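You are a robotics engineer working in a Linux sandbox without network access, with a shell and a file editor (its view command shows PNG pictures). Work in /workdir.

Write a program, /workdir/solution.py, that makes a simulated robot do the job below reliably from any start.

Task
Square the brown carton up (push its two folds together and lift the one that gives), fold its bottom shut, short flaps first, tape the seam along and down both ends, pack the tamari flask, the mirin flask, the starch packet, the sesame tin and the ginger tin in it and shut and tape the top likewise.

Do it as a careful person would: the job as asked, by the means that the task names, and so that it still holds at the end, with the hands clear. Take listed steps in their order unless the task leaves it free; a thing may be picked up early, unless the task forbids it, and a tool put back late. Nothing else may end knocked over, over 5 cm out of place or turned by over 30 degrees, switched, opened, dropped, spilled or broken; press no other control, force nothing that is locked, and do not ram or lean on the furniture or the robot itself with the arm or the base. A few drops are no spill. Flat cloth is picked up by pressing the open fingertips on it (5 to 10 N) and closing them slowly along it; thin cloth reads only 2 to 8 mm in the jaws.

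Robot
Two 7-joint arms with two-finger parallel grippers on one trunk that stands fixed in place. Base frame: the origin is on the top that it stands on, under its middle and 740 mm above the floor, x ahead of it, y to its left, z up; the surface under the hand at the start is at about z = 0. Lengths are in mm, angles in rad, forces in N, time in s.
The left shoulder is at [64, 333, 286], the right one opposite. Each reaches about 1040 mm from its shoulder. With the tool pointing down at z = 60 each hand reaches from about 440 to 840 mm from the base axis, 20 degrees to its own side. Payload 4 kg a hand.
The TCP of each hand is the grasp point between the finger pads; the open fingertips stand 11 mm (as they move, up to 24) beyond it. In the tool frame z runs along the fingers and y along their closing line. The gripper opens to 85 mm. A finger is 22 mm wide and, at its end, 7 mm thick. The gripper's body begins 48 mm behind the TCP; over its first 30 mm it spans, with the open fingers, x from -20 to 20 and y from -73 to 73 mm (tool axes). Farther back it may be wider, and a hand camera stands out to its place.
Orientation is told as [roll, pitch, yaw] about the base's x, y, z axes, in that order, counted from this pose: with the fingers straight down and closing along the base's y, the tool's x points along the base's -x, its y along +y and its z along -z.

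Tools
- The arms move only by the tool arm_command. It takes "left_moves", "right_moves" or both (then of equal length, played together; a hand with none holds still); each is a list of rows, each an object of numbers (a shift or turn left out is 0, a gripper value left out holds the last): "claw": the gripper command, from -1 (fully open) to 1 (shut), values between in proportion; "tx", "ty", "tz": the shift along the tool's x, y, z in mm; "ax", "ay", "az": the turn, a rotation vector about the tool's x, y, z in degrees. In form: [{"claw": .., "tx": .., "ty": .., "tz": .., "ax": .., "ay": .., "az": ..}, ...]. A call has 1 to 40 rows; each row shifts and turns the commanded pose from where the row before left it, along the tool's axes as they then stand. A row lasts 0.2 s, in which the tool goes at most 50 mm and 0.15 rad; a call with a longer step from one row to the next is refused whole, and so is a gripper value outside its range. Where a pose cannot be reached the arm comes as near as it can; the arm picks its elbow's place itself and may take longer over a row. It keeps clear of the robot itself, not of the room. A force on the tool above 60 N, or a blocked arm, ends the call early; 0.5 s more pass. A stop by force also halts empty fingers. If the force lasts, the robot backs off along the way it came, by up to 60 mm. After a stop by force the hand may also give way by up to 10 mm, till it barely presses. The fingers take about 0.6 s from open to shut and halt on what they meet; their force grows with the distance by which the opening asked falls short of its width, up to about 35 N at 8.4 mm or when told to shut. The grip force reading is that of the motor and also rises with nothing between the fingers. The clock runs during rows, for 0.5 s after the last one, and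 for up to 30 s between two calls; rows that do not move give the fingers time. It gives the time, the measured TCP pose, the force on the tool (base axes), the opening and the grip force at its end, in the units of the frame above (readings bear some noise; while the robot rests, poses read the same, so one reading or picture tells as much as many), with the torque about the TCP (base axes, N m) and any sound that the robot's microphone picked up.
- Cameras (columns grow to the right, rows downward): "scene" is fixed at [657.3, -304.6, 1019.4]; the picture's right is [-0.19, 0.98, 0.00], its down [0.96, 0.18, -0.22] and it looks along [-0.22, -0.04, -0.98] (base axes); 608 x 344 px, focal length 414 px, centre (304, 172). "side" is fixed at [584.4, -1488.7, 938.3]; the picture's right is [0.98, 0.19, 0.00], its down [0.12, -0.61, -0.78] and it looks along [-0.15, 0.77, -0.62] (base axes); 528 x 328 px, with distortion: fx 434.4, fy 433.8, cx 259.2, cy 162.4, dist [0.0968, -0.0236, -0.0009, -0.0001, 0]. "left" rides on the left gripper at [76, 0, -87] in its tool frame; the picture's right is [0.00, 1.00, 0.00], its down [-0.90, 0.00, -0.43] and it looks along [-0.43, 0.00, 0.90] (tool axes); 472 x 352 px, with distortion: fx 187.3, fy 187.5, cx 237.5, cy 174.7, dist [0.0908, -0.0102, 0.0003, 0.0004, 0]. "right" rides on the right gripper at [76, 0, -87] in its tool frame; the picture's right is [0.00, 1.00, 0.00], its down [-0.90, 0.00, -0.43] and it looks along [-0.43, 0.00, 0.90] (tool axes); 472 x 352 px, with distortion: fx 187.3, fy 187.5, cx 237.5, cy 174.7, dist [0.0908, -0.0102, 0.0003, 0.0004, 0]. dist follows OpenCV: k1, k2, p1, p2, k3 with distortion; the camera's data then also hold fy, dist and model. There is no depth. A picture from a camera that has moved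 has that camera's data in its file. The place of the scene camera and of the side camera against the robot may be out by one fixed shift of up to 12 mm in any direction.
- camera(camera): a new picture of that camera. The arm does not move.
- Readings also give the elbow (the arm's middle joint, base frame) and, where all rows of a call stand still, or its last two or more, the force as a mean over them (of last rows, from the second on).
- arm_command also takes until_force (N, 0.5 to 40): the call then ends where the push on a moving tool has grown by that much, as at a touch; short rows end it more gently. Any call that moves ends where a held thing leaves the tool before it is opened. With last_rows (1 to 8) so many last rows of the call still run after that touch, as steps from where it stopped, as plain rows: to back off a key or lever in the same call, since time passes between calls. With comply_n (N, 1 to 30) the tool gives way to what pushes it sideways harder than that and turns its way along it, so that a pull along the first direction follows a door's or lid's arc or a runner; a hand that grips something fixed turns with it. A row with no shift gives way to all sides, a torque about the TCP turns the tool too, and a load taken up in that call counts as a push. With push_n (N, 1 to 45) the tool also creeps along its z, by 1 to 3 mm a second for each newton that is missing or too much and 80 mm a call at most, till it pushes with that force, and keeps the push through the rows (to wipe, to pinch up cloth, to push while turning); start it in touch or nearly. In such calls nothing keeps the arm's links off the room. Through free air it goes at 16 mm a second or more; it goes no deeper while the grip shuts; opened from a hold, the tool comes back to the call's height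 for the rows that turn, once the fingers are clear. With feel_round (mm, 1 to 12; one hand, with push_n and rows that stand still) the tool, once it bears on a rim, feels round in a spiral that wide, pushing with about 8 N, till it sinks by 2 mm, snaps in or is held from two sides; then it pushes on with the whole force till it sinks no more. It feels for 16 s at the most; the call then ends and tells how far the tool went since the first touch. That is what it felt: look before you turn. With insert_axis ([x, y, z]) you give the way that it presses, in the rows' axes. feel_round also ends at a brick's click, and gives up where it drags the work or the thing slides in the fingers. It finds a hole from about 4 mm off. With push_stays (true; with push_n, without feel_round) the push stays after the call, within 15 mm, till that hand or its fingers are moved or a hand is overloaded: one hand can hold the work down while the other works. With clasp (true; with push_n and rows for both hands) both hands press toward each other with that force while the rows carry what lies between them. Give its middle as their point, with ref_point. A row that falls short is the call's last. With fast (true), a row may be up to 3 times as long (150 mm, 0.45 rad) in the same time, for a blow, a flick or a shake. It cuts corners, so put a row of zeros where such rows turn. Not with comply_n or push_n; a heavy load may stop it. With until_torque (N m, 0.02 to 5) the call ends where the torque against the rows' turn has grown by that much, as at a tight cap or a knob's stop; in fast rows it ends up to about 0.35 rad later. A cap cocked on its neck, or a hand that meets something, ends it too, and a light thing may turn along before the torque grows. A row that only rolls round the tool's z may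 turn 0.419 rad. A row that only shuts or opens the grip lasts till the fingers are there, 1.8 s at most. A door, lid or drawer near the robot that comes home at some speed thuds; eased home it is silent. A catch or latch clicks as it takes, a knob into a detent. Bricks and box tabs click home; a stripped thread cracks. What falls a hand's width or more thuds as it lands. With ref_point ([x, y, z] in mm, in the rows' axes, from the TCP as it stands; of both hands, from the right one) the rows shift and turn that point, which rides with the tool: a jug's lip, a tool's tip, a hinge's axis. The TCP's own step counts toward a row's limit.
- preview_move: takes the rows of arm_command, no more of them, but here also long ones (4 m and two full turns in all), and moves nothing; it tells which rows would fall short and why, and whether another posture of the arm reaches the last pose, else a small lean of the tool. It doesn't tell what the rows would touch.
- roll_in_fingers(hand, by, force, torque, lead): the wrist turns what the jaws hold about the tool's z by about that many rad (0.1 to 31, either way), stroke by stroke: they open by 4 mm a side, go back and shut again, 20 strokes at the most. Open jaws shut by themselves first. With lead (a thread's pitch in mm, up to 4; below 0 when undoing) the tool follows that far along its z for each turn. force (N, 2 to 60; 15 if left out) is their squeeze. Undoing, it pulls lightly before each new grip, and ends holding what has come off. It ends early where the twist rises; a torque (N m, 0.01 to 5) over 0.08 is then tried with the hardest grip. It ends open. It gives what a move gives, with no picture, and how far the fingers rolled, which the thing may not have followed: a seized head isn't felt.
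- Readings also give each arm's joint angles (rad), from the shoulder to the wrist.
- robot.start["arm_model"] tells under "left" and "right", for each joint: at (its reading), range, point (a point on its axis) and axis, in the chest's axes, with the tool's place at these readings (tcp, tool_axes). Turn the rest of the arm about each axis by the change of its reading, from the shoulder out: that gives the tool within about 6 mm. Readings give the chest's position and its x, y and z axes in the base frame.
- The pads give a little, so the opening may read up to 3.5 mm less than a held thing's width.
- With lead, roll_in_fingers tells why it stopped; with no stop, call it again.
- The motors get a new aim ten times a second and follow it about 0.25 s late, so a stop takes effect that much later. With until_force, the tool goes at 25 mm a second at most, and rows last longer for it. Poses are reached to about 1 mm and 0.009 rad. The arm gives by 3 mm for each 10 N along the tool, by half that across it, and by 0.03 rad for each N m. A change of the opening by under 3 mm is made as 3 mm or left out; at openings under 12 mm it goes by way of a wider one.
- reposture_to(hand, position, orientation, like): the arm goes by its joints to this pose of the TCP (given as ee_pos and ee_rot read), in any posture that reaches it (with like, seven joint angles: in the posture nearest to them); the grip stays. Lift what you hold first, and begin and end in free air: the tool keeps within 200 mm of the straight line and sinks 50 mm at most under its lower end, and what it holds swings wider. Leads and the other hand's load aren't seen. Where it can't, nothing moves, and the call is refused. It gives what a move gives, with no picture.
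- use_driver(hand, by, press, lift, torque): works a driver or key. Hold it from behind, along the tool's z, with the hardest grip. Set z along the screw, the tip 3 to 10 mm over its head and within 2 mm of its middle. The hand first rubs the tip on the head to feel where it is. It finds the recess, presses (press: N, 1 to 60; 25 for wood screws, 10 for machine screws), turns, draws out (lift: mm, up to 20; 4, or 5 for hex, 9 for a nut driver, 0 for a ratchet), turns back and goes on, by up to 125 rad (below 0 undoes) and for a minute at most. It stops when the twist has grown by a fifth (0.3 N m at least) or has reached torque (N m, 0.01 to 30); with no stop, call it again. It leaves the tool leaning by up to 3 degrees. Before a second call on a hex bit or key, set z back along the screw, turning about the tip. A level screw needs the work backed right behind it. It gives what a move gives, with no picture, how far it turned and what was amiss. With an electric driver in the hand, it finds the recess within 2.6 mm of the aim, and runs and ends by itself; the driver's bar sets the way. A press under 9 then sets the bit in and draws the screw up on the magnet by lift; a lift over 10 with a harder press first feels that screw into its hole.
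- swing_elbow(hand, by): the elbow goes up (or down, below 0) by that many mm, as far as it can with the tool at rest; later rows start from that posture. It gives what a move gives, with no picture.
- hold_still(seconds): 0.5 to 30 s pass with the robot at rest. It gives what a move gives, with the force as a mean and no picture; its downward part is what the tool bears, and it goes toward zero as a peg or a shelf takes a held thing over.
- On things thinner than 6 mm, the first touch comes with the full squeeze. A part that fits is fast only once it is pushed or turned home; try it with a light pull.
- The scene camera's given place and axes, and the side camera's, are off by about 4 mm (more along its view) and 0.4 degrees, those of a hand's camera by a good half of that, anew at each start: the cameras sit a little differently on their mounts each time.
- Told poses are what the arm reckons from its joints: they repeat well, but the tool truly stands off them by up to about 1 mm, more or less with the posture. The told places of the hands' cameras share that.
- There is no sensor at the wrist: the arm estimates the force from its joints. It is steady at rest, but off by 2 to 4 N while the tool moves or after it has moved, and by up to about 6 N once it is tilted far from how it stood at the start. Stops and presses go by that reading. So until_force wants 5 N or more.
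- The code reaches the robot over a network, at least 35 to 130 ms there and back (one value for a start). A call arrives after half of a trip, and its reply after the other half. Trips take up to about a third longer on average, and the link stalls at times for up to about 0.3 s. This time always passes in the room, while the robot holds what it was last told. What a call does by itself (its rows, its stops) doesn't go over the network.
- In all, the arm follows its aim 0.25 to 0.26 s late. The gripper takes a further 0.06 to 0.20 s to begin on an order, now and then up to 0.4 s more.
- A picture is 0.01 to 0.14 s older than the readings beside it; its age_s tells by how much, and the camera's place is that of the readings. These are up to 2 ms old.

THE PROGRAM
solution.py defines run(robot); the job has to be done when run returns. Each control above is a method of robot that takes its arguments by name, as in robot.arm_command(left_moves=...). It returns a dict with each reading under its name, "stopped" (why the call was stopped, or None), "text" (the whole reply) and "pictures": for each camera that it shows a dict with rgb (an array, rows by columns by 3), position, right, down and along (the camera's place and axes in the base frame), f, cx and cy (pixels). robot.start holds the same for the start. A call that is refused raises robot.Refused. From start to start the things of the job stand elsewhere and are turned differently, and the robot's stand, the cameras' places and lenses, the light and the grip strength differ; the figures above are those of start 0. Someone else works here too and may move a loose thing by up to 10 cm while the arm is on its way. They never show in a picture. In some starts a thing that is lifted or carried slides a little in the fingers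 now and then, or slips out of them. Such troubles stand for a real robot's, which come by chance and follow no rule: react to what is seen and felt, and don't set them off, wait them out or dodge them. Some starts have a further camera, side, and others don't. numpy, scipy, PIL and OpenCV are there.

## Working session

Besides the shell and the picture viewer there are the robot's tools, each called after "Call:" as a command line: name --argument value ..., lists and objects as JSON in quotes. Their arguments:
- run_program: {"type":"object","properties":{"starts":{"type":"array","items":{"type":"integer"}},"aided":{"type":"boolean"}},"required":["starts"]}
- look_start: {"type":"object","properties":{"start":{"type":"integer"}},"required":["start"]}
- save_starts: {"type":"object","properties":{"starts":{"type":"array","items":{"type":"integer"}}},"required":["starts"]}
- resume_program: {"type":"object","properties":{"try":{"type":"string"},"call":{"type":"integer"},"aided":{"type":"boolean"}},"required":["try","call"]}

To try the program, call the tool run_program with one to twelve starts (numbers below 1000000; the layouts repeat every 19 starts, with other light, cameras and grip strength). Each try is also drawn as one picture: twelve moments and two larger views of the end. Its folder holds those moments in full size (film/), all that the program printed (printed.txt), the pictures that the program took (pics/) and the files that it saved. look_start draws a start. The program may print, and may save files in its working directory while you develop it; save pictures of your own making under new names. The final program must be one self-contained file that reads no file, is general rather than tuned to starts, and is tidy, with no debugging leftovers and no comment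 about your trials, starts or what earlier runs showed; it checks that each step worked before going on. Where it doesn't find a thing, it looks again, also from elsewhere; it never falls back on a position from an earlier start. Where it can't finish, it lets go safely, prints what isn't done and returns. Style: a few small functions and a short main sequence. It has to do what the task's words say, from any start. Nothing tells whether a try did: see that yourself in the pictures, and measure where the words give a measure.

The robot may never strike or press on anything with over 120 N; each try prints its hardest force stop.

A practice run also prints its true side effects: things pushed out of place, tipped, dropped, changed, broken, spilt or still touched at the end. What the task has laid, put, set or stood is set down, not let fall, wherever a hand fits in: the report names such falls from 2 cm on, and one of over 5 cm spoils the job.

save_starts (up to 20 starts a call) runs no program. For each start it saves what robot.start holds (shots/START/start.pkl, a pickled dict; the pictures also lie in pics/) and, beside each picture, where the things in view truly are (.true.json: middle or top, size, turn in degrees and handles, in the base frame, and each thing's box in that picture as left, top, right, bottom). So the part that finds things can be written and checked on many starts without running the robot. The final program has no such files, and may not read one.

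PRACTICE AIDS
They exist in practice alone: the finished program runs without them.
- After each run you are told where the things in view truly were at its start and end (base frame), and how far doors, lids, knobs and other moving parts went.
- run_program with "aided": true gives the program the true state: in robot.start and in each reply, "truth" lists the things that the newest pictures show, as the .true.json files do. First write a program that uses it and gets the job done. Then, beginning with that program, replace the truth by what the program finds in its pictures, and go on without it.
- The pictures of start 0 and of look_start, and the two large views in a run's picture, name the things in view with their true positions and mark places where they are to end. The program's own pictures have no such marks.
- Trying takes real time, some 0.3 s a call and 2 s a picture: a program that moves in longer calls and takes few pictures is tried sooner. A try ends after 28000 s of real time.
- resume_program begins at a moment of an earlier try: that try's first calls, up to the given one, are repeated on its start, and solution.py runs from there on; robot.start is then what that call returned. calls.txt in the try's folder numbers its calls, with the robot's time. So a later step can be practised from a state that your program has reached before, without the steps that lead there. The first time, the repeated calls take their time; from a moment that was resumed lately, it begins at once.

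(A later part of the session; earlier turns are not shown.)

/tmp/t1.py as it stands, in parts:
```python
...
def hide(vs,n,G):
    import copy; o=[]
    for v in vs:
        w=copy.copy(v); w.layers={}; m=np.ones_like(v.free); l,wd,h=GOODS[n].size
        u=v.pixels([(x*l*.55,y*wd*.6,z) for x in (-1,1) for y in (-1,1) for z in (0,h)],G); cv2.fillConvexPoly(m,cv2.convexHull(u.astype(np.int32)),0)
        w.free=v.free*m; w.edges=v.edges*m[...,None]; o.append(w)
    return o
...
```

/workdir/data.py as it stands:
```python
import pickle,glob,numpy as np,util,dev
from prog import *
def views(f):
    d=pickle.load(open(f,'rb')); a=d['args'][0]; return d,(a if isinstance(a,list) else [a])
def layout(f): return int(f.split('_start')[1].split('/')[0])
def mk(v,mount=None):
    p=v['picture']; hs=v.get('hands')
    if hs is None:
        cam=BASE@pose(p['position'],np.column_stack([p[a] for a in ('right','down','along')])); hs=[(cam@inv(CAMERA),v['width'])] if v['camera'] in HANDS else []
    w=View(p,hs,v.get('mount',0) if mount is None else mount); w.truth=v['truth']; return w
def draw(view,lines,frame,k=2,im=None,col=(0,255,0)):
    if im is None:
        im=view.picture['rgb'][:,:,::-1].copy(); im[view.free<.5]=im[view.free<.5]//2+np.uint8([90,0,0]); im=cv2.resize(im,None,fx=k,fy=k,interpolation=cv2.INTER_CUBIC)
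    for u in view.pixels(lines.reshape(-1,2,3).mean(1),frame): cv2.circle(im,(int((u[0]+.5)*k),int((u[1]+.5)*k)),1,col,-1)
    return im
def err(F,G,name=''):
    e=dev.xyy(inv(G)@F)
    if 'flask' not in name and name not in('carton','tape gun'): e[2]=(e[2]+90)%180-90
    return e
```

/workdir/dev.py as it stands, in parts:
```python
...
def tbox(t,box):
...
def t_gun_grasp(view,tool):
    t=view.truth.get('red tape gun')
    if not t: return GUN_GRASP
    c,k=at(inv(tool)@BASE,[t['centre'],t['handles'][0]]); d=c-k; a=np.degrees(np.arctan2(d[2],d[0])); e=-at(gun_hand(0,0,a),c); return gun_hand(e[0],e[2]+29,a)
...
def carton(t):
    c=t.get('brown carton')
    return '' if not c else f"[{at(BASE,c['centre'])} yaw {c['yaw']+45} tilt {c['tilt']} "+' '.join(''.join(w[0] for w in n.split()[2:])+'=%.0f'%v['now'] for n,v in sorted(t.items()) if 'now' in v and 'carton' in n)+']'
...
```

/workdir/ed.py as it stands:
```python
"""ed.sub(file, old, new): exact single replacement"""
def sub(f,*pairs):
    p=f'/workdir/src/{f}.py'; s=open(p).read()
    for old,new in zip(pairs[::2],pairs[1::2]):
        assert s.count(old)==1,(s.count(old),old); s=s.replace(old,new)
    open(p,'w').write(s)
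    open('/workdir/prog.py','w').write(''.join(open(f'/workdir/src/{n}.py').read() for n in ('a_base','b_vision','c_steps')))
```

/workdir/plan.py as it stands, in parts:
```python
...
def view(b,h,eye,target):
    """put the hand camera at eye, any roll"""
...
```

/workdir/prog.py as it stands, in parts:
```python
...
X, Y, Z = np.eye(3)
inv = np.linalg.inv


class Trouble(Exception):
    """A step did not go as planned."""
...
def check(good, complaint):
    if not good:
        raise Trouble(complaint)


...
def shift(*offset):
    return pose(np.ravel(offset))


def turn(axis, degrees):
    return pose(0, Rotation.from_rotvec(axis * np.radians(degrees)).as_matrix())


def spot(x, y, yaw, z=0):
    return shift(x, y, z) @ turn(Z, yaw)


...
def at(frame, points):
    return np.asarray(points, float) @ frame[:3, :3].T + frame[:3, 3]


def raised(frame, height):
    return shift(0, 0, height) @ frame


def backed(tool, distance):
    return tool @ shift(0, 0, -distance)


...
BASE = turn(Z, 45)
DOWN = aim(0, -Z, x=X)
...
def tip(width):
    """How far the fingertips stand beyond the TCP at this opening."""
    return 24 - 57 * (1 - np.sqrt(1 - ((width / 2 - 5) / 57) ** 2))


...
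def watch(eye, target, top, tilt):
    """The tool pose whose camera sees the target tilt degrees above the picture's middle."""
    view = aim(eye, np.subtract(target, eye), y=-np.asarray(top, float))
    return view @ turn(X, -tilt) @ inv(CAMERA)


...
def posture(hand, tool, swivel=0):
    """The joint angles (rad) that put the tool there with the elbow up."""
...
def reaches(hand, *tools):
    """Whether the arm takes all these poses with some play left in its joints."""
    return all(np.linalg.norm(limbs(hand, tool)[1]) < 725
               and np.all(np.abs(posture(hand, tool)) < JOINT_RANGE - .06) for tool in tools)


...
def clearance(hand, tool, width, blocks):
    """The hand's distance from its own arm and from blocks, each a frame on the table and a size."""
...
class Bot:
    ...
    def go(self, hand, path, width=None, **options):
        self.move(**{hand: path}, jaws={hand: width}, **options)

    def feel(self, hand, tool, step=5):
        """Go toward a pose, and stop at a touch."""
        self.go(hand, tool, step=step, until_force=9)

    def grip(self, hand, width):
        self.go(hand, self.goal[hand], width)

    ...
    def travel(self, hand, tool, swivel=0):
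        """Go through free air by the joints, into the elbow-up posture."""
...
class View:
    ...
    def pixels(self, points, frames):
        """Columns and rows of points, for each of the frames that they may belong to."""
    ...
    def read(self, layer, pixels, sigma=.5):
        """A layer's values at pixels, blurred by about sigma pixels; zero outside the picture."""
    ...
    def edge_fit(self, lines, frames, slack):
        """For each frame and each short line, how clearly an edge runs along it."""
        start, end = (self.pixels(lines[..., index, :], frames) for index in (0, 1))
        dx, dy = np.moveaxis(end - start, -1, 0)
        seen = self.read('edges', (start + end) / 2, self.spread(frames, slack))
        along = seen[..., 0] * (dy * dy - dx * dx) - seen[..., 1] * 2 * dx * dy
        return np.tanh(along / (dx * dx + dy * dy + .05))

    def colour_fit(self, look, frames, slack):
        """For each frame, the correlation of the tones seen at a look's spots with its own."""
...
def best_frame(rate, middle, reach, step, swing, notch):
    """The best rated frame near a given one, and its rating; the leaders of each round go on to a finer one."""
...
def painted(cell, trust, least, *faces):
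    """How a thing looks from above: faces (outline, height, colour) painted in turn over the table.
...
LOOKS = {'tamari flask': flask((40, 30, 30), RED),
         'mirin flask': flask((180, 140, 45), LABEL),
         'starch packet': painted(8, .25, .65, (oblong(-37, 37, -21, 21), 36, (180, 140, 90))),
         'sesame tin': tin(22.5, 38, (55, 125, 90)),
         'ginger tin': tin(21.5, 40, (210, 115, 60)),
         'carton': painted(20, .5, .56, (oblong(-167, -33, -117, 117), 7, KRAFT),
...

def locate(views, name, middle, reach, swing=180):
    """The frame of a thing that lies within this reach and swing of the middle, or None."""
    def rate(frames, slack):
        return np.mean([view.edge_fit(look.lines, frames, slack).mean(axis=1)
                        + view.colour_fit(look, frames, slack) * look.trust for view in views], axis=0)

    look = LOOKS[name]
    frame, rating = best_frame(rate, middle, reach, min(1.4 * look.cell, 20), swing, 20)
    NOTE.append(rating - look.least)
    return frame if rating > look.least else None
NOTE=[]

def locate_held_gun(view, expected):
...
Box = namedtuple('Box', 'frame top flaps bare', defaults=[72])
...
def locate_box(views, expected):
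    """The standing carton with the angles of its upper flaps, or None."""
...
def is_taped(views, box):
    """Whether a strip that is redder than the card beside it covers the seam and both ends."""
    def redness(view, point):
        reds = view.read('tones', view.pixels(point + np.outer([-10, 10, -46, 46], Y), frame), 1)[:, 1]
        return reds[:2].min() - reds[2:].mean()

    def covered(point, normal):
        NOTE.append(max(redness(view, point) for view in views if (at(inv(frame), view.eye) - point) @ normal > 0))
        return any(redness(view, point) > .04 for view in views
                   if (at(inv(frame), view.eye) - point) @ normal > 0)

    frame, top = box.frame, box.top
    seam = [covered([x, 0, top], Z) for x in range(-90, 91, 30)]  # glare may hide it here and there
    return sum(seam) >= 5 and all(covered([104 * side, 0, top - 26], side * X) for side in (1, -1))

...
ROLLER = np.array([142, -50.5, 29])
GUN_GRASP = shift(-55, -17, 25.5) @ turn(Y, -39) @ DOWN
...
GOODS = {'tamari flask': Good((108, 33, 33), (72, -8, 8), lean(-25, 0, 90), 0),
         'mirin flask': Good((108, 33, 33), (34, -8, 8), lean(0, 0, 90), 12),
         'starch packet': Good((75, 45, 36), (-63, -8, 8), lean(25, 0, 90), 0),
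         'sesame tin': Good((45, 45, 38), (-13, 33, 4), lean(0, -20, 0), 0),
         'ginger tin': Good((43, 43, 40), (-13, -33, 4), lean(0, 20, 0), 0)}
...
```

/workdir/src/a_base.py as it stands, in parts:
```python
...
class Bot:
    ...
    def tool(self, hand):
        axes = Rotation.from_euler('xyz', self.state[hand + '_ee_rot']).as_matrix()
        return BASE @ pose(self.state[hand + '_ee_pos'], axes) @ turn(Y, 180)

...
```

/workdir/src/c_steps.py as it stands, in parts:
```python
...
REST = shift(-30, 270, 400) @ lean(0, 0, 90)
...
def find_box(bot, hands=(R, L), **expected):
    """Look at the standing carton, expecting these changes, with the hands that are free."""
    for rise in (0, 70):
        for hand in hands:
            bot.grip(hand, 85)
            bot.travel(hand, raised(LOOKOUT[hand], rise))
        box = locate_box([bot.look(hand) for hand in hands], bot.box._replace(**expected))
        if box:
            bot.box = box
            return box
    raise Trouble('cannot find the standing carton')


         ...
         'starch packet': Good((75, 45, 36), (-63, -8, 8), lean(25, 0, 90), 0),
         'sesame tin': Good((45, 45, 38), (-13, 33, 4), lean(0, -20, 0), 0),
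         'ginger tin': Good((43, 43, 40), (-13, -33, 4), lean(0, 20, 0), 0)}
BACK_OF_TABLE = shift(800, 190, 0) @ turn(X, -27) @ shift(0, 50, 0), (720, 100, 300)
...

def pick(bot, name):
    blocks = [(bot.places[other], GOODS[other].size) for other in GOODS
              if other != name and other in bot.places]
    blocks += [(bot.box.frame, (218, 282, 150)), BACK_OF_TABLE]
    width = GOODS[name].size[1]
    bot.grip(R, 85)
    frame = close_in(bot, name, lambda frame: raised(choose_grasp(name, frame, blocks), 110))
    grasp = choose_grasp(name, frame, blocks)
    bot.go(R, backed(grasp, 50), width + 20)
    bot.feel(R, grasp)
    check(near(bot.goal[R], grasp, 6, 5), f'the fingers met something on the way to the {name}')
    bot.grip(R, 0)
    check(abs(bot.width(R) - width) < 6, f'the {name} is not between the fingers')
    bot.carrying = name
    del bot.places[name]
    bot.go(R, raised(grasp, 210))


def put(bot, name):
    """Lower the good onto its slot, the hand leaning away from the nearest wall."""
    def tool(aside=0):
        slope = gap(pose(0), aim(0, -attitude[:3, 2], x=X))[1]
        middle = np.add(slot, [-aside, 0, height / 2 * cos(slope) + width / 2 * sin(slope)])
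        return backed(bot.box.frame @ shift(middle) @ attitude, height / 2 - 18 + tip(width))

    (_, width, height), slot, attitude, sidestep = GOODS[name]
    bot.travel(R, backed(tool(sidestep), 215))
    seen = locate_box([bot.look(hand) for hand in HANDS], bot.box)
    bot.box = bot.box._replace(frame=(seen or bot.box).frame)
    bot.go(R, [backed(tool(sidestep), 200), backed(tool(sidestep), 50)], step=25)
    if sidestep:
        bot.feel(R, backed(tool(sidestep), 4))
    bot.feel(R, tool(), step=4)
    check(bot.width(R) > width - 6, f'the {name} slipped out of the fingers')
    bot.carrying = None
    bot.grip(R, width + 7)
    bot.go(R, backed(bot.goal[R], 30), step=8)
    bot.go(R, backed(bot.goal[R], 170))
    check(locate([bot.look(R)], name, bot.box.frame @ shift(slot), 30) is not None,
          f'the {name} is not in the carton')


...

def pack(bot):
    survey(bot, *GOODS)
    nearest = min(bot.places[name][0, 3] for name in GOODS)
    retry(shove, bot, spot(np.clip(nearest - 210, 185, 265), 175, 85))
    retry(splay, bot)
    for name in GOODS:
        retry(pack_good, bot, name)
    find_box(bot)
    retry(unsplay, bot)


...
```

```bash
cd /workdir; cat > /tmp/h2.py <<'E'
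import sys,glob; sys.path.insert(0,'/workdir')
from data import *
np.set_printoptions(precision=1,suppress=True,linewidth=200)
for run in sorted(glob.glob('runs/078_*')):
    prev=None
    for f in sorted(glob.glob(run+'/see/*locate_box.pkl')):
        d,vs=views(f); r=d['result']
        if r is None: continue
        b=Box(*r['box']); t={}
        for v in vs: t.update(v['truth'])
        T=dev.tbox(t,b)
        if T is None: continue
        if len(vs)==1 and prev: print(run[-3:],f.split('/')[-1][:3],b.top,'2view err',dev.xyy(inv(prev[1].frame)@prev[0].frame),'moved',dev.xyy(inv(prev[1].frame)@T.frame),'1view err',dev.xyy(inv(T.frame)@b.frame))
        prev=b,T
E
python /tmp/h2.py
```

```text
209 076 169 2view err [-1.9  0.8  0.1] moved [-2.9  6.5  1. ] 1view err [ 0.2  2.6 -1.8]
209 329 100 2view err [ 1.  -0.9 -0.1] moved [0.7 1.2 0. ] 1view err [ 1.4 -5.6  1.2]
210 076 169 2view err [-1.6 -1.  -0.7] moved [-2.3  4.6  0. ] 1view err [-3.7  1.8 -2.3]
212 076 169 2view err [-3.6 -0.5 -0.7] moved [-4.5  5.   0. ] 1view err [-1.4  4.6 -2.1]
213 076 169 2view err [-2.9  1.9 -0.6] moved [-3.7  6.2  0. ] 1view err [-3.  -1.5  0.4]
213 357 100 2view err [ 0.1  0.1 -0.3] moved [-0.3  1.   0. ] 1view err [ 0.  -5.4  0.8]
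217 076 169 2view err [-1.7 -0.5 -0.3] moved [-2.5  5.5  0. ] 1view err [-1.5  3.2 -1.4]
219 076 169 2view err [-1.1  0.3 -0.4] moved [-2.5  5.5  0. ] 1view err [-1.3  4.2 -1.6]
219 318 100 2view err [ 1.9  0.1 -0.3] moved [-0.3  1.   0. ] 1view err [ 2.5 -2.7  0.8]
219 373 100 2view err [ 1.5 -0.7 -0.2] moved [-0.  0.  0.] 1view err [ 6.9  2.4 -1.8]
220 076 169 2view err [-0.8 -0.7 -0.3] moved [-5.4  4.8  0. ] 1view err [-1.  -0.6  1.4]
220 144 169 2view err [-0.1 -2.1  0.3] moved [-0. -0.  0.] 1view err [-0.1  2.6 -1.2]
220 395 100 2view err [-0.3 -1.2 -0.2] moved [0.7 1.2 1. ] 1view err [-2.1 -2.4  0.3]
221 076 169 2view err [-3.5  0.3  0.6] moved [-3.9  6.2  0. ] 1view err [-1.4 -3.2  1.5]
221 319 100 2view err [ 1.9 -1.2  0.4] moved [-0.3  1.   1. ] 1view err [ 3.3 -5.1  0.7]
223 076 169 2view err [ 2.  -0.9 -0.9] moved [-2.5  5.5  0. ] 1view err [ 1.7  0.6 -1.8]
223 305 100 2view err [ 3.8 -0.3  0.4] moved [-0.3  1.   0. ] 1view err [ 5.8 -7.1  1.6]
223 360 100 2view err [5.  0.1 0.4] moved [0. 0. 0.] 1view err [10.5 -0.2 -1.1]
224 076 169 2view err [-0.9 -0.5 -0.5] moved [-2.6  5.5  1. ] 1view err [-1.4  1.3 -2. ]
224 319 100 2view err [ 1.8 -0.6 -0. ] moved [-0.3  1.   0. ] 1view err [ 5.7 -5.3  1.2]
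226 077 169 2view err [ 0.5  0.1 -0.5] moved [-2.5  5.5  0. ] 1view err [ 0.6 -0.3  0.2]
226 305 100 2view err [ 2.6 -0.6 -0.1] moved [0.7 1.2 0. ] 1view err [ 4.2 -4.9  1.2]
227 076 169 2view err [-3.1 -0.2 -0.4] moved [-4.   7.2  0. ] 1view err [-0.2 -0.1  0.1]
227 319 100 2view err [ 0.5  0.5 -0.2] moved [1.  0.3 0. ] 1view err [-0.7 -3.5  1.2]
```

```bash
cd /workdir; cat > /tmp/h3.py <<'E'
import sys,glob; sys.path.insert(0,'/workdir')
from data import *
np.set_printoptions(precision=1,suppress=True,linewidth=200)
for run in sorted(glob.glob('runs/078_*')):
    line=[]
    for f in sorted(glob.glob(run+'/see/*held_gun.pkl')):
        d,vs=views(f); r=d['result']; v=mk(vs[0]); tool=d['args'][1]@GUN_GRASP
        if 'red tape gun' not in v.truth: line.append('  nt '); continue
        T=tool@inv(dev.t_gun_grasp(v,tool)); G=tool@inv(GUN_GRASP)
        if d['where'].startswith('fetch') and line: print(run[-3:],*line); line=[]
        line.append(f"{at(inv(G)@T,ROLLER)[2]-29:5.1f}({at(inv(T)@r,ROLLER)[2]-29 if r is not None else 99:+5.1f})")
        if len(line)==5: print(run[-3:],*line); line=[]
E
python /tmp/h3.py
```

```text
209   0.8( +1.2)   1.5( +0.8)   2.4( +0.9)   4.1( +0.2)   5.0( +0.1)
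209  -1.2( +3.9)   2.5( -0.1)   2.4( +1.3)   4.4( -0.1) -11.3( +3.9)
210  -0.1( -0.4)  -0.9( +2.1)  -0.3( +2.4)   1.9( +0.4)   5.5( +1.0)
210  -2.2( +2.5)  -0.5( +1.6)  -0.7( +2.3)   0.6( +1.7)  -2.3( +1.3)
212  -0.1( -1.5)   0.2( -1.4)   0.5( -1.3)   1.5( -3.2)   1.3( +0.9)
212  -5.1( -1.2)  -5.3( +0.0)  -5.3( +1.1)  -3.3( -1.8)  -1.2( -2.3)
213  -2.3( +1.3)  -1.4( +0.9)  -1.5( +0.6)   0.8( -1.5)  -4.2( +0.6)
213  -2.4( +1.1)  -2.0( +2.5)   0.6( -0.4)   1.2( +0.4)   2.5( +0.0)
217  -4.6( +2.1) -14.8( -0.0) -15.8( +0.7) -13.8( -3.9) -13.0( +0.7)
219  -0.5( -1.6)   2.8( -2.6)   0.5( -1.2)   2.0( -3.2)   2.3( +0.4)
219   0.4( -1.6)   0.3( -0.4)   0.4( -1.1)   0.4( -3.9)   4.6( +1.7)
219  -0.4( -1.5)  -0.2( -1.3)  -0.4( -0.4)   0.8( -1.9)   1.5( +1.5)
220  -5.8( -0.5)  -4.3( -1.7)  -6.4( -0.5)  -3.8( -6.0)  -3.5( +0.3)
220  -1.2( -1.1) -11.6( +0.7) -10.3( -0.7) -10.4( -3.7) -13.4( +1.1)
220  -3.7( +0.3)  -2.6( -0.7)  -2.0( -1.4)  -1.5( -1.9)   1.5( -1.0)
221  -0.1( -1.5)  -1.9( +2.4)   0.1( +0.9)   1.7( -0.0)   8.3( -0.2)
221  -2.0( +2.0)   0.7( -0.2)  -0.3( +0.8)  -0.4( +1.2)   3.4( -1.3)
223   0.3( -0.3)   0.8( -1.7)  -0.1( -1.8)   1.4( -2.6)   0.1( +2.8)
223   0.4( -0.6)  -1.0( -0.9)   1.6( -1.9)   3.2( -3.2)  -1.1( +3.7)
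223  -0.6( +0.2)   0.2( -1.5)  -1.2( +1.2)   2.6( -2.2)   1.0( +3.0)
224  -1.9( +0.9)   0.3( -0.8)   0.6( -2.0)  -1.4( -0.9)   0.8( +0.5)
224  -2.0( +2.7)  -1.2( +1.7)   0.2( +1.4)   1.7( -0.9)   1.8( -0.6)
226  -1.7( +1.7)  -1.6( +2.4)   2.1( -0.7)   1.2( +1.6)   2.3( -0.4)
226   0.2( -0.6)  -0.5( +1.0)  -0.5( +1.0)   0.6( -0.4)   2.6( -0.5)
227  -2.6( +0.3)  -1.7( +0.0)  -1.4( +0.0)  -2.4( +0.9)  -0.2( +0.4)
227  -0.5( -1.7)  -1.4( +0.5)  -0.2( -0.5)  -0.3( -1.3)   0.7( -1.1)
```

```bash
cd /workdir; cat > /tmp/h4.py <<'E'
import sys,glob; sys.path.insert(0,'/workdir')
from data import *
import prog as P
np.set_printoptions(precision=1,suppress=True,linewidth=200)
for run in sorted(glob.glob('runs/07[58]_*')):
    out=[]
    for f in sorted(glob.glob(run+'/see/*locate_box.pkl')):
        d,vs=views(f)
        if not d['where'].startswith('put'): continue
        v=vs[1]; tool,w=v['hands'][1]
        for n in GOODS:
            t=v['truth'].get(n)
            if t:
                c=at(inv(tool)@BASE,t['centre'])
                if np.linalg.norm(c)<90:
                    # pitch unknown here: try all
                    look=LOOKS[n]; h=GOODS[n].size[2]; V=mk(v)
                    best=[]
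                    for pitch in range(-32,33,8):
                      for yaw in range(0,360,180 if 'tin' not in n else 30):
                        g=backed(spot(0,0,yaw,h-18)@turn(Y,pitch)@DOWN,tip(GOODS[n].size[1]))
                        xs=np.arange(-72,73,3); fr=np.array([tool@shift(x,0,0)@inv(g) for x in xs])
                        r=V.edge_fit(look.lines,fr,1).mean(axis=1)+V.colour_fit(look,fr,1)*look.trust
                        best.append((r.max(),xs[r.argmax()],pitch,r[np.abs(xs)<10].max()))
                    b=max(best); out.append(f"{n[:2]}{c[0]:3.0f}:{b[1]:3d} q{b[0]-look.least:5.2f}|")
    if out: print(run[-3:],*out)
E
python /tmp/h4.py
```

```text
192 ta -0:  0 q 0.10| mi  1: -3 q 0.05| st -2:  0 q-0.17| se -3: 12 q 0.03| gi -2: -3 q 0.18|
196 ta -0:  0 q 0.05| mi  1:  0 q 0.14| st -1:  0 q-0.18| se -1:  0 q 0.02| gi -0:  0 q 0.28|
203 ta  2:  0 q 0.13| mi -0: -3 q 0.05| st -1:-69 q-0.13| se -1:  0 q 0.15| gi  1:  0 q 0.26|
209 ta -2: -3 q 0.00| mi -0: -3 q-0.07| st -0:-66 q-0.11| se -0:  0 q 0.17| gi -0: -3 q 0.10|
210 ta -1: -3 q 0.12| mi -0: -3 q 0.11| st -1:  0 q-0.11| se -2:  0 q 0.09| gi -2: -3 q 0.20|
212 ta  0: -3 q 0.09| mi  1:  0 q-0.00| st  0:  0 q-0.13| se  1: -3 q 0.11| gi -1: -3 q 0.25|
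213 ta -1: -3 q 0.04| mi  1: -3 q 0.15| st -1: 51 q-0.28| se  1:  6 q 0.13| gi -0:  0 q 0.22|
217 ta 58: 60 q-0.32|
219 ta  2:  0 q-0.03| mi  1:  0 q 0.12| st -1:  0 q-0.13| se  0:  0 q 0.19| gi  1:  0 q 0.20|
220 ta  1:  0 q-0.03| mi  2:  0 q-0.01| st  0:  0 q-0.24| se  0:  0 q 0.25| gi  1:  0 q 0.12|
221 ta  1:  0 q 0.06| mi -1: -3 q 0.05| st -2:  0 q-0.20| se -0:  0 q 0.13| gi -2:  0 q 0.25|
223 ta  1:  0 q 0.13| mi  0:  0 q 0.03| st -0:  3 q-0.19| se  1:  0 q 0.15| gi -1: -3 q 0.07|
224 ta -0:  0 q 0.05| mi -1:  0 q 0.12| st -3:  3 q-0.19| se -1: -3 q 0.19| gi -1: -3 q 0.19|
226 ta  0:  0 q 0.04| mi -1: -3 q 0.00| st -1: -3 q-0.20| se -1: -3 q 0.10| gi -0:  0 q 0.15|
227 ta  1: -3 q-0.11| mi -1:  0 q 0.09| st -1:-69 q-0.14| se  0:  0 q 0.21| gi -1:  0 q 0.27|
```

```bash
cd /workdir; grep -n "put:116[136]\|put:1172\|pick:114[35]\|close_in:633\|TROUBLE\|^       \[" runs/078_start209/log.txt | sed -n 5,60p | cut -c1-200 | sed 's/; the commanded.*//'; echo; grep -n "pick:114[235]\|close_in:633\|TROUBLE" runs/078_start213/log.txt | sed -n 5,30p | cut -c1-200| sed 's/; the commanded.*//'
```

```text
171:#176 504s pick:1143 R[ 530. -150.   38.] e0 F[0.1 3.  0.2] w52.8 
172:#177 506s pick:1145 R[ 530. -150.   38.] e0 F[0.6 2.8 0.3] w32.8 
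175:   #181 put:1161 locate_box q0.53 [199.9 178.1  84.9] [  0  -2 -50 -46] err [1.9 1.8 0.9] [ 0. -2.  3.  4.] [[130.8 183.1  50. ] yaw 84.0 tilt 90 bbf=90 btf=-50 bw=91 ftf=-53 lbf=90 ltf=0 lw=89 rt
176:#182 516s put:1163 R[211. 219.  95.] e0 F[0.6 2.9 0.4] w32.8 
177:#183 519s put:1166 R[213. 239.  51.] e2 F[ 1.7 -1.1  5. ] w32.8 
181:   #187 put:1172 locate q0.38 tamari flask [212.9 249.  178.5] err [3.5 0.2 3.5] 
182:       [('tam', [72.0, -10.0, 24.0], 0)]
185:   #190 close_in:633 locate q0.61 mirin flask [ 427.   -73.8 -110.6] err [-0.5 -1.8  0.4] 
187:#192 533s pick:1143 R[429. -68.  37.] e0 F[-0.   1.4 -0.3] w53.2 
188:#193 534s pick:1145 R[429. -68.  37.] e1 F[ 1.   2.1 -0.1] w33.2 
191:   #197 put:1161 locate_box q0.53 [200.6 177.1  84.7] [ -2   0 -50 -54] err [1.  1.  0.7] [-2. -0.  3. -4.] [[130.8 183.1  50. ] yaw 84.0 tilt 90 bbf=90 btf=-50 bw=91 ftf=-53 ltf=0 lw=89 rbf=90 rt
192:#198 542s put:1163 R[211. 198.  95.] e1 F[ 1.5  2.2 -1. ] w33.2 
194:#200 546s put:1166 R[211. 205.  52.] e0 F[-0.1  1.6 -0.2] w33.2 stopped in row 4 (right hand): the force on the tool changed by as much as was asked
198:   #204 put:1172 locate q0.35 mirin flask [207.  201.3  -5.3] err [-2.8 -1.9 -0.3] 
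199:       [('tam', [79.0, -8.0, 24.0], 0), ('mir', [27.0, -7.0, 23.0], 9)]
203:   #208 close_in:633 locate q0.23 starch packet [514.5 142.   23.4] err [  -0.9   -1.  -179.6] 
205:#210 563s pick:1143 R[515. 142.  54.] e0 F[0.4 2.  2.6] w65.7 stopped in row 9 (right hand): the force on the tool changed by as much as was asked
206:TROUBLE pick:1144 the fingers met something on the way to the starch packet
217:   #222 close_in:633 locate q0.23 starch packet [541.8 130.7  24.4] err [ -0.9  -1.7 179.4] 
219:   #224 close_in:633 locate q0.19 starch packet [540.7 131.3  23. ] err [ -0.3  -2.7 178. ] 
221:#226 586s pick:1143 R[541. 131.  39.] e0 F[0.7 2.3 2.4] w65.2 
222:#227 588s pick:1145 R[541. 131.  39.] e0 F[0.1 2.7 0.4] w44.4 
225:   #231 put:1161 locate_box q0.52 [201.3 181.5  84.6] [  0   0 -52 -60] err [ 1.   1.8 -0.4] [  0.  -0.   1. -10.] [[130.8 187.4  50. ] yaw 85.0 tilt 90 bbf=90 btf=-50 bw=91 ftf=-53 ltf=0 lw=89 rb
226:#232 598s put:1163 R[206. 148.  98.] e1 F[-1.2  1.3 -0.8] w44.0 
227:#233 602s put:1166 R[204. 129.  58.] e0 F[-0.6  2.3 -0.7] w44.0 stopped in row 13 (right hand): the force on the tool changed by as much as was asked
231:   #237 put:1172 locate q0.29 starch packet [200.6 114.6  -6.2] err [-3.  -0.3 -0.2] 
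232:       [('tam', [74.0, -8.0, 24.0], 0), ('mir', [22.0, -7.0, 23.0], 9), ('sta', [-66.0, -9.0, 25.0], 0)]
236:   #241 close_in:633 locate q0.56 sesame tin [543.9  56.2 -79. ] err [   2.5    0.1 -180. ] 
238:#243 618s pick:1143 R[544.  56.  41.] e1 F[0.1 0.6 2.4] w65.2 
239:#244 620s pick:1145 R[544.  56.  41.] e0 F[-0.3  1.4  2.4] w44.8 
242:   #248 put:1161 locate_box q0.51 [201.8 183.1  84.9] [ -2   0 -50 -50] err [ 2.7  1.4 -0.1] [-2. -0.  3.  0.] [[130.8 187.4  50. ] yaw 85.0 tilt 90 bbf=90 btf=-50 bw=91 ftf=-53 lbf=90 ltf=0 lw=89
243:#249 627s put:1163 R[193. 171.  97.] e0 F[ 0.5  0.1 -1.3] w44.8 
244:#250 629s put:1166 R[185. 171.  79.] e0 F[ 0.2  1.1 -0.3] w44.8 stopped in row 7 (right hand): the force on the tool changed by as much as was asked
248:   #254 put:1172 locate q0.31 sesame tin [180.8 167.8 -12.6] err [   3.3   -3.8 -179.6] 
249:       [('tam', [72.0, -8.0, 24.0], 0), ('mir', [21.0, -6.0, 23.0], 9), ('sta', [-70.0, -7.0, 25.0], 0), ('ses', [-21.0, 17.0, 25.0], 7)]
253:   #258 close_in:633 locate q0.65 ginger tin [510.1 -41.6  66.3] err [  -1.9   -1.3 -179.7] 
255:#260 643s pick:1143 R[511. -41.  44.] e0 F[1.2 2.9 1.7] w62.9 
256:#261 644s pick:1145 R[510. -42.  44.] e0 F[1.2 2.8 1.7] w42.8 
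259:   #265 put:1161 locate_box q0.50 [199.  183.3  85. ] [  2  80 -48 -50] err [ 2.7  4.2 -0. ] [ 2. 80.  5.  0.] [[130.8 187.4  50. ] yaw 85.0 tilt 90 btf=-50 bw=91 fbf=90 ftf=-53 lbf=90 ltf=0 lw=89
260:#266 654s put:1163 R[206. 169.  98.] e1 F[0.6 3.3 1.5] w42.8 
261:#267 656s put:1166 R[210. 170.  90.] e0 F[1.1 3.6 0.8] w42.8 stopped in row 5 (right hand): the force on the tool changed by as much as was asked
265:   #271 put:1172 locate q0.32 ginger tin [228.3 165.4  95.4] err [  -5.8   -1.8 -178.6] 
266:       [('tam', [72.0, -11.0, 24.0], 0), ('mir', [21.0, -9.0, 23.0], 9), ('sta', [-72.0, -11.0, 25.0], 0), ('ses', [-22.0, 15.0, 25.0], 7), ('gin', [-21.0, -33.0, 26.0], 7)]
323:   #332 close_in:633 locate q0.51 tape gun [1010.2   18.1   79.8] False 
363:   #374 close_in:633 locate q0.66 tape gun [1008.9   16.2   80.4] err [2.7 0.6 0.4] 

89:   #92 close_in:633 locate q0.54 tape gun [948.2 -24.7  90. ] err [-0.  0. -0.] 
177:   #182 close_in:633 locate q0.57 tamari flask [527.8 -88.9 155.7] err [-1.1  0.1 -0.3] 
178:#183 503s pick:1142 R[528. -89.  88.] e0 F[2.5 1.5 0.4] w52.9 
179:#184 506s pick:1143 R[527. -88.  41.] e0 F[ 1.  -0.8  3.2] w52.9 stopped in row 10 (right hand): the force on the tool changed by as much as was asked
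180:#185 508s pick:1145 R[528. -89.  40.] e1 F[ 2.8  1.6 -0.1] w0.0 
181:TROUBLE pick:1146 the tamari flask is not between the fingers
192:   #197 close_in:633 locate q0.59 tamari flask [608.5 -97.7 156.5] err [-1.7 -0.6  0.5] 
194:   #199 close_in:633 locate q0.57 tamari flask [607.6 -98.  156.5] err [-1.   0.   0.5] 
195:#200 527s pick:1142 R[607. -98.  88.] e1 F[0.7 1.7 1.1] w53.3 
196:#201 530s pick:1143 R[608. -98.  38.] e0 F[1.1 1.2 2.1] w53.3 
197:#202 531s pick:1145 R[608. -98.  37.] e1 F[1.1 1.5 2.1] w32.9 
210:   #215 close_in:633 locate q0.56 mirin flask [ 651.8  104.5 -160.4] err [1.1 0.6 0.6] 
211:#216 555s pick:1142 R[652. 104.  87.] e1 F[0.3 0.7 0.8] w53.3 
212:#217 558s pick:1143 R[652. 105.  38.] e0 F[1.4 1.7 1.5] w53.3 
213:#218 559s pick:1145 R[652. 105.  38.] e0 F[1.3 1.9 1.7] w32.9 
215:TROUBLE pick:1149 stopped in row 4 (right hand): the held thing left the tool
230:   #236 close_in:633 locate q0.58 mirin flask [ 634.1   94.1 -152.3] err [1.1 0.1 0.7] 
231:#237 598s pick:1142 R[634.  94.  87.] e1 F[0.9 1.1 0. ] w53.3 
232:#238 601s pick:1143 R[634.  94.  37.] e0 F[0.6 1.3 1.2] w53.3 
233:#239 602s pick:1145 R[634.  94.  38.] e0 F[0.5 1.2 1. ] w32.9 
247:   #253 close_in:633 locate q0.25 starch packet [425.5 162.2 138.3] err [  1.3   1.4 179.3] 
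248:#254 633s pick:1142 R[426. 162.  89.] e1 F[ 0.9  0.9 -0.1] w65.1 
249:#255 635s pick:1143 R[425. 162.  39.] e0 F[2.8 1.9 1.2] w65.1 
250:#256 637s pick:1145 R[425. 162.  40.] e1 F[2.3 2.  1.3] w44.4 
263:   #269 close_in:633 locate q0.53 sesame tin [470.7  33.9  -2.3] err [0.4 0.6 0.7] 
264:#270 667s pick:1142 R[471.  34.  91.] e1 F[0.7 0.7 0.8] w65.1 
```

```bash
cd /workdir; cat > /tmp/h5.py <<'E'
import sys,glob; sys.path.insert(0,'/workdir')
from data import *
import prog as P
from multiprocessing import Pool
def one(f):
    d,vs=views(f)
    if not d['where'].startswith('put'): return None
    name=d['args'][1]; F=d['args'][2]@shift(-np.array(GOODS[name].slot))@shift(0,0,8); v=mk(vs[0]); r=[]
    for n in GOODS:
        locate([v],n,F,80); r.append(P.NOTE[-1])
    return list(GOODS).index(name),r,f
fs=sorted(glob.glob('runs/07[58]_*/see/*_locate.pkl'))
with Pool(8) as p: res=[r for r in p.map(one,fs) if r]
for k in range(5):
    A=np.array([r for i,r,f in res if i==k])
    print('after',list(GOODS)[k],len(A),' '.join(f"{n[:3]} {'in min' if j<=k else 'OUT max'} {(A[:,j].min() if j<=k else A[:,j].max()):.2f}|" for j,n in enumerate(GOODS)))
E
nproc; time python /tmp/h5.py
```

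```text
2
after tamari flask 15 tam in min 0.29| mir OUT max -0.24| sta OUT max 0.07| ses OUT max -0.31| gin OUT max -0.16|
after mirin flask 14 tam in min 0.22| mir in min 0.35| sta OUT max -0.01| ses OUT max -0.37| gin OUT max -0.18|
after starch packet 14 tam in min 0.42| mir in min 0.27| sta in min 0.25| ses OUT max -0.31| gin OUT max -0.19|
after sesame tin 14 tam in min 0.42| mir in min 0.17| sta in min 0.20| ses in min 0.24| gin OUT max -0.19|
after ginger tin 14 tam in min 0.42| mir in min 0.26| sta in min 0.22| ses in min 0.10| gin in min 0.26|
real	0m19.516s
user	0m34.689s
sys	0m3.330s
```

```bash
cd /workdir; for n in "starch packet" "sesame tin" "tamari flask" carton "tape gun"; do for w in survey close_in; do echo -n "$n $w: "; cat runs/07[0-9]_*/log.txt | grep " $w:.* locate q.* $n" | sed 's/.* locate q\([-0-9.]*\) .*/\1/' | sort -n | head -8 | tr '\n' ' '; echo; done; done
```

```text
starch packet survey: 0.06 0.17 0.21 0.21 0.25 0.25 0.25 0.28 
starch packet close_in: 0.18 0.19 0.23 0.23 0.25 0.28 0.29 0.30 
sesame tin survey: 0.15 0.19 0.21 0.26 0.28 0.32 0.32 0.33 
sesame tin close_in: 0.42 0.45 0.45 0.45 0.50 0.50 0.51 0.53 
tamari flask survey: -0.33 -0.33 -0.31 -0.30 -0.28 -0.27 0.28 0.33 
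tamari flask close_in: 0.47 0.57 0.57 0.58 0.59 0.59 0.59 0.60 
carton survey: 0.31 0.34 0.36 0.39 0.41 0.41 0.43 0.46 
carton close_in: 0.08 0.09 0.17 0.17 0.18 0.18 0.19 0.20 
tape gun survey: 0.28 0.34 0.40 0.41 0.42 0.43 0.44 0.44 
tape gun close_in: 0.39 0.39 0.43 0.44 0.44 0.45 0.45 0.45 
```

```bash
cd /workdir; cat > /tmp/h6.py <<'E'
import sys,glob; sys.path.insert(0,'/workdir')
from data import *
for f in sorted(glob.glob('runs/078_*/see/*is_taped.pkl')):
    d,vs=views(f); box=Box(*d['args'][1]['box']); V=[mk(v) for v in vs]; frame,top=box.frame,box.top
    def red(view,point):
        reds = view.read('tones', view.pixels(point + np.outer([-10, 10, -46, 46], Y), frame), 1)[:, 1]
        return reds[:2].min() - reds[2:].mean()
    def c(point,n): return '%3.0f'%(100*max(red(v,np.array(point)) for v in V if (at(inv(frame),v.eye)-point)@n>0))
    print(f[14:17],f[22:25],top,int(d['result']),'far',*[c([104,0,top-z],X) for z in (44,36,28,20,12)],'| top',*[c([x,0,top],Z) for x in range(90,-91,-20)],'| near',*[c([-104,0,top-z],-X) for z in (12,20,28,36,44)])
E
python /tmp/h6.py
```

```text
209 123 169 1 far  12  12  12  12  13 | top  10  13  18  18  19  20  20  20  20  20 | near  20  20  19  19  18
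209 371 100 1 far  13  12  10   9   9 | top   4   8  18  19  19  19  20  19  19  19 | near  20  18  19  18  18
210 131 169 1 far  11  12  13  13  13 | top   9  13  19  18  18  19  19  20  19  20 | near  20  18  18  16  16
210 361 100 1 far  10   9   9   5  -1 | top   4  14  19  19  19  19  19  19  20  20 | near  18  18  17  17  16
212 123 169 1 far  12  15  14  16  17 | top  11  13  18  19  19  19  20  20  20  21 | near  21  19  18  18  19
212 353 100 1 far  11  10   9   9   4 | top   6  11  19  19  19  19  19  20  20  20 | near  20  20  19  18  18
213 131 169 1 far  11  11  11  14  15 | top   9  12  19  18  19  20  19  20  20  20 | near  19  17  17  17  18
213 399 100 1 far   8   8   9   7   2 | top   3  13  19  19  19  19  20  20  19  19 | near  19  18  18  17  17
217 131 169 1 far  12  13  13  14  10 | top   8  11  18  18  18  18  19  19  19  19 | near  19  17  17  17  17
219 131 169 1 far  13  12  13  12  14 | top   8  16  19  19  19  19  20  20  21  21 | near  20  18  18  18  19
219 360 100 0 far  11   9  10   9  -1 | top   0  16  18  19  19  20  19  19  20  21 | near  20   5   1   5  19
219 415 100 1 far  11  11  11  10  -0 | top   1  15  19  20  21  19  20  20  19  20 | near  20  21  20  18  18
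220 131 169 0 far  10  12  11  11  16 | top   5  15  16  18  17  18  18  18  18   2 | near  -3  -0  -1  -2  -2
220 186 169 1 far  10  11  12  12  15 | top   6  15  17  18  17  18  18  18  17  17 | near  18  18  15  16  14
220 437 100 1 far   9   7   8  10   5 | top   4  16  17  18  18  18  18  18  17  18 | near  19  16  15  14  15
221 131 169 1 far  11  10  11  12  13 | top  12  14  19  19  19  19  20  20  20  20 | near  19  17  17  17  16
221 361 100 1 far  10  10   9   8   9 | top   3  13  19  19  19  20  20  20  19  19 | near  20  18  17  17  17
223 131 169 1 far  12  12  14  14  14 | top  10  16  18  18  19  19  20  20  20  20 | near  20  18  17  18  18
223 347 100 0 far  11   9   8   8   6 | top   3  13  19  19  20  19  20  20  19  20 | near   0  -0   0   1  12
223 402 100 1 far  10   9   8   8   6 | top   3  16  19  19  19  19  19  20  19  20 | near  22  18  19  18  18
224 132 169 1 far  12  13  13  13   6 | top   7  11  19  19  19  20  20  20  20  20 | near  20  19  19  19  19
224 361 100 1 far  12  10   9   9   3 | top  -2   7  19  19  19  19  20  20  19  19 | near  20  19  19  19  19
226 132 169 1 far  13  14  12  12  14 | top   8  14  20  21  21  21  22  22  21  22 | near  21  21  21  20  20
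226 347 100 1 far  11  11  12  11   3 | top   3  13  20  21  21  21  22  22  21  22 | near  22  22  21  22  21
227 131 169 1 far  11  11  11  11  15 | top   9  11  18  19  19  19  19  20  20  21 | near  19  19  18  18  17
227 361 100 1 far   8   6   6   7   8 | top   2  11  19  19  19  20  19  20  20  21 | near  20  17  17  17  18
```

```bash
cd /workdir; for r in runs/078_* runs/075_*; do echo -n "${r: -3} "; grep "^       \[.*'gin'" $r/log.txt | tail -1 | sed "s/\.0//g; s/[()',]//g; s/^ *//"; done; echo; grep -h "TROUBLE\|held thing" runs/078_start220/log.txt | cut -c1-150
```

```text
209 [tam [72 -11 24] 0 mir [21 -9 23] 9 sta [-72 -11 25] 0 ses [-22 15 25] 7 gin [-21 -33 26] 7]
210 [tam [83 -9 24] 0 mir [33 -8 24] 0 sta [-67 -9 25] 0 ses [-13 36 24] 5 gin [-11 -37 25] 6]
212 [tam [83 -5 24] 0 mir [32 -6 24] 0 sta [-73 -8 25] 0 ses [-13 37 24] 5 gin [-12 -37 25] 6]
213 [tam [82 -10 24] 0 mir [32 -10 24] 0 sta [-67 -11 25] 0 ses [-10 36 24] 5 gin [-10 -41 24] 0]
217 219 [tam [82 -7 24] 0 mir [33 -8 24] 0 sta [-64 -10 25] 0 ses [-10 34 23] 0 gin [-9 -34 24] 0]
220 [tam [82 -6 24] 0 mir [32 -9 24] 0 sta [-71 -10 25] 0 ses [-11 37 24] 5 gin [-11 -35 24] 0]
221 [tam [83 -7 24] 0 mir [33 -9 24] 0 sta [-64 -7 25] 0 ses [-11 35 23] 0 gin [-11 -37 25] 5]
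223 [tam [83 -9 24] 0 mir [33 -8 24] 0 sta [-66 -9 25] 0 ses [-10 34 23] 0 gin [-10 -35 24] 0]
224 [tam [81 -11 24] 0 mir [31 -13 24] 0 sta [-67 -16 25] 0 ses [-14 34 24] 5 gin [-11 -35 24] 0]
226 [tam [83 -9 24] 0 mir [33 -10 24] 0 sta [-71 -9 25] 0 ses [-11 37 24] 5 gin [-10 -37 25] 5]
227 [tam [83 -3 24] 0 mir [34 -8 24] 0 sta [-66 -8 25] 0 ses [-10 37 24] 5 gin [-7 -37 24] 0]
190 192 [tam [82 -6 24] 0 mir [33 -7 24] 0 sta [-66 -9 25] 0 ses [-10 37 24] 5 gin [-11 -36 24] 0]
195 196 [tam [83 -5 24] 0 mir [34 -8 24] 0 sta [-66 -12 25] 0 ses [-8 34 23] 0 gin [-11 -39 25] 6]
197 199 203 [tam [82 -1 24] 0 mir [31 -6 24] 0 sta [-68 -8 25] 0 ses [-13 38 24] 5 gin [-11 -43 24] 0]
206 
TROUBLE seal:1030 the tape does not hold the seam
#291 726s put:1160 R[447. 125. 248.] e0 F[ 0.3  0.  -1.3] w0.0 heard: thud stopped (right hand): the held thing left the tool; the commanded pose is n
TROUBLE put:1160 stopped (right hand): the held thing left the tool; the commanded pose is now the measured one
```

```bash
cd /workdir; cat > /tmp/e1.py <<'E'
import sys; sys.path.insert(0,'/workdir')
from ed import sub
sub('b_vision',
'''def locate(views, name, middle, reach, swing=180):
    """The frame of a thing that lies within this reach and swing of the middle, or None."""
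    def rate(frames, slack):
        return np.mean([view.edge_fit(look.lines, frames, slack).mean(axis=1)
                        + view.colour_fit(look, frames, slack) * look.trust for view in views], axis=0)

    look = LOOKS[name]
    frame, rating = best_frame(rate, middle, reach, min(1.4 * look.cell, 20), swing, 20)
    NOTE.append(rating - look.least)
    return frame if rating > look.least else None
NOTE=[]
''','''def likeness(views, look, frames, slack):
    return np.mean([view.edge_fit(look.lines, frames, slack).mean(axis=1)
                    + view.colour_fit(look, frames, slack) * look.trust for view in views], axis=0)


def locate(views, name, middle, reach, swing=180):
    """The frame of a thing that lies within this reach and swing of the middle, or None."""
    look = LOOKS[name]
    step = min(1.4 * look.cell, 20)
    frame, rating = best_frame(partial(likeness, views, look), middle, reach, step, swing, 20)
    NOTE.append(rating - look.least)
    return frame if rating > look.least else None


def slide_in_jaws(view, name, tool, grasp):
    """How far a held good has slid along the tool's x; a long way takes clear evidence."""
    slides = np.arange(-72, 73, 3)
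    frames = np.array([tool @ shift(slide, 0, 0) @ inv(grasp) for slide in slides])
    ratings = likeness([view], LOOKS[name], frames, 1)
    NOTE.append((ratings[np.abs(slides) > 6].max() - ratings[np.abs(slides) <= 6].max(), slides[ratings.argmax()], ratings.max()))
    return slides[np.argmax(ratings - .2 * (np.abs(slides) > 6))]

''',
"painted(8, .25, .65,","painted(8, .25, .71,",
'''    def covered(point, normal):
        NOTE.append(max(redness(view, point) for view in views if (at(inv(frame), view.eye) - point) @ normal > 0))
        return any(redness(view, point) > .04 for view in views
                   if (at(inv(frame), view.eye) - point) @ normal > 0)

    frame, top = box.frame, box.top
    seam = [covered([x, 0, top], Z) for x in range(-90, 91, 30)]  # glare may hide it here and there
    return sum(seam) >= 5 and all(covered([104 * side, 0, top - 26], side * X) for side in (1, -1))''',
'''    def covered(points, normal):
        """Whether tape shows at all of the points but one, which glare may hide."""
        facing = [view for view in views if (at(inv(frame), view.eye) - points[0]) @ normal > 0]
        NOTE.append(sorted(max(redness(view, point) for view in facing) for point in points)[1])
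        return sum(all(redness(view, point) < .035 for view in facing) for point in points) <= 1

    frame, top = box.frame, box.top
    ends = [covered([(104 * side, 0, top - drop) for drop in (18, 25, 32, 39)], side * X) for side in (1, -1)]
    return covered([(x, 0, top) for x in range(-90, 71, 20)], Z) and all(ends)''')
sub('a_base',"inv = np.linalg.inv\n","inv = np.linalg.inv\nNOTE = []\n")
sub('c_steps',
'''    """Look at the standing carton, expecting these changes, with the hands that are free."""''',
'''    """Look at the standing carton, expecting these changes; the hands given go to their lookouts."""''',
"box = locate_box([bot.look(hand) for hand in hands], bot.box._replace(**expected))","box = locate_box([bot.look(hand) for hand in HANDS], bot.box._replace(**expected))",
"(-13, 33, 4)","(-16, 33, 4)","(-13, -33, 4)","(-16, -33, 4)",
'''def pick(bot, name):
''','''def pick(bot, name):
    """Lift a good; gives the frame in which it lay and the tool's pose in that frame."""
''',
'''    bot.go(R, raised(grasp, 210))

''','''    bot.go(R, raised(grasp, 210))
    return frame, inv(frame) @ grasp


def set_down(bot, name, tool):
    width = GOODS[name].size[1]
    bot.feel(R, raised(tool, -1), step=4)
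    check(bot.width(R) > width - 6, f'the {name} slipped out of the fingers')
    bot.carrying = None
    bot.grip(R, width + 7)
    bot.go(R, backed(bot.goal[R], 30), step=8)
    bot.go(R, backed(bot.goal[R], 170))

''')
s=open('/workdir/src/c_steps.py').read()
a=s.index('def put(bot, name):'); b=s.index('def pack(bot):')
new='''def put(bot, name, origin, grasp):
    """Lower the good onto its slot, the hand leaning away from the nearest wall."""
    def tool(aside=0):
        block = np.multiply(size, np.argwhere(np.ones((2, 2, 2))) - [.5, .5, 0])
        corners = at(attitude @ inv(grasp), block)
        foot = *corners[:, :2].mean(axis=0), corners[:, 2].min()
        return bot.box.frame @ shift(np.subtract(slot, foot) - aside * X) @ attitude

    size, slot, attitude, sidestep = GOODS[name]
    bot.travel(R, backed(tool(sidestep), 215))
    views = [bot.look(hand) for hand in HANDS]
    bot.box = bot.box._replace(frame=(locate_box(views, bot.box) or bot.box).frame)
    slide = slide_in_jaws(views[1], name, bot.tool(R), grasp)
    grasp = grasp @ shift(-slide, 0, 0)
    if abs(slide) > 21:
        bot.travel(R, raised(origin @ grasp, 210))
        bot.go(R, raised(origin @ grasp, 50))
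        set_down(bot, name, origin @ grasp)
        bot.places[name] = origin
        raise Trouble(f'the {name} slid in the fingers')
    bot.go(R, [backed(tool(sidestep), 200), backed(tool(sidestep), 50)], step=25)
    if sidestep:
        bot.feel(R, backed(tool(sidestep), 4))
    set_down(bot, name, tool())


def is_packed(bot, name):
    bot.travel(R, bot.box.frame @ watch([0, 10, 330], [0, 0, 0], Y, 10))
    return locate([bot.look(R)], name, raised(bot.box.frame, 8), 80) is not None


def pack_good(bot, name):
    """Pack a good, unless it was lost from sight and turns out to lie in the carton."""
    bot.travel(L, REST)
    if name in bot.places or not is_packed(bot, name):
        put(bot, name, *pick(bot, name))
        check(is_packed(bot, name), f'the {name} is not in the carton')


'''
sub('c_steps',s[a:b],new)
E
python /tmp/e1.py; cat > /tmp/h7.py <<'E'
import sys; sys.path.insert(0,'/workdir')
from prog import *
np.set_printoptions(precision=2,suppress=True)
for u in (170,210,265):
  for yaw in (78,85,95):
    F=spot(u,177,yaw)
    for eye,top,tilt in (([0,10,330],Y,10),([0,30,320],Y,10),([0,60,310],Y,5)):
        T=F@watch(eye,[0,0,0],top,tilt); print(u,yaw,eye,reaches(R,T),posture(R,T),at(inv(F),T[:3,3]),round(clearance(R,T,60,[(F,(218,282,172))])))
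E
python /tmp/h7.py | sed -n '1,3p;13,15p;25,27p'
```

```text
170 78 [0, 10, 330] True [ 0.76  0.19  0.    1.96 -0.29  0.97  1.55] [  0.   -43.05 227.38] 36
170 78 [0, 30, 320] True [ 0.85  0.21  0.    1.94 -0.21  0.95  1.41] [  0.   -29.42 220.93] 29
170 78 [0, 60, 310] True [ 0.94  0.24  0.    1.93 -0.2   0.92  1.32] [  0.    -0.45 211.56] 20
210 85 [0, 10, 330] True [ 0.64  0.23 -0.    1.91 -0.28  1.04  1.77] [  0.   -43.05 227.38] 36
210 85 [0, 30, 320] True [ 0.74  0.23 -0.    1.91 -0.21  1.    1.65] [  0.   -29.42 220.93] 29
210 85 [0, 60, 310] True [ 0.82  0.25 -0.    1.92 -0.2   0.96  1.56] [  0.    -0.45 211.56] 20
265 95 [0, 10, 330] True [ 0.51  0.3  -0.    1.81 -0.25  1.13  2.05] [  0.   -43.05 227.38] 36
265 95 [0, 30, 320] True [ 0.59  0.28  0.    1.85 -0.19  1.07  1.95] [  0.   -29.42 220.93] 29
265 95 [0, 60, 310] True [ 0.68  0.27 -0.    1.89 -0.19  1.02  1.87] [  0.    -0.45 211.56] 20
```

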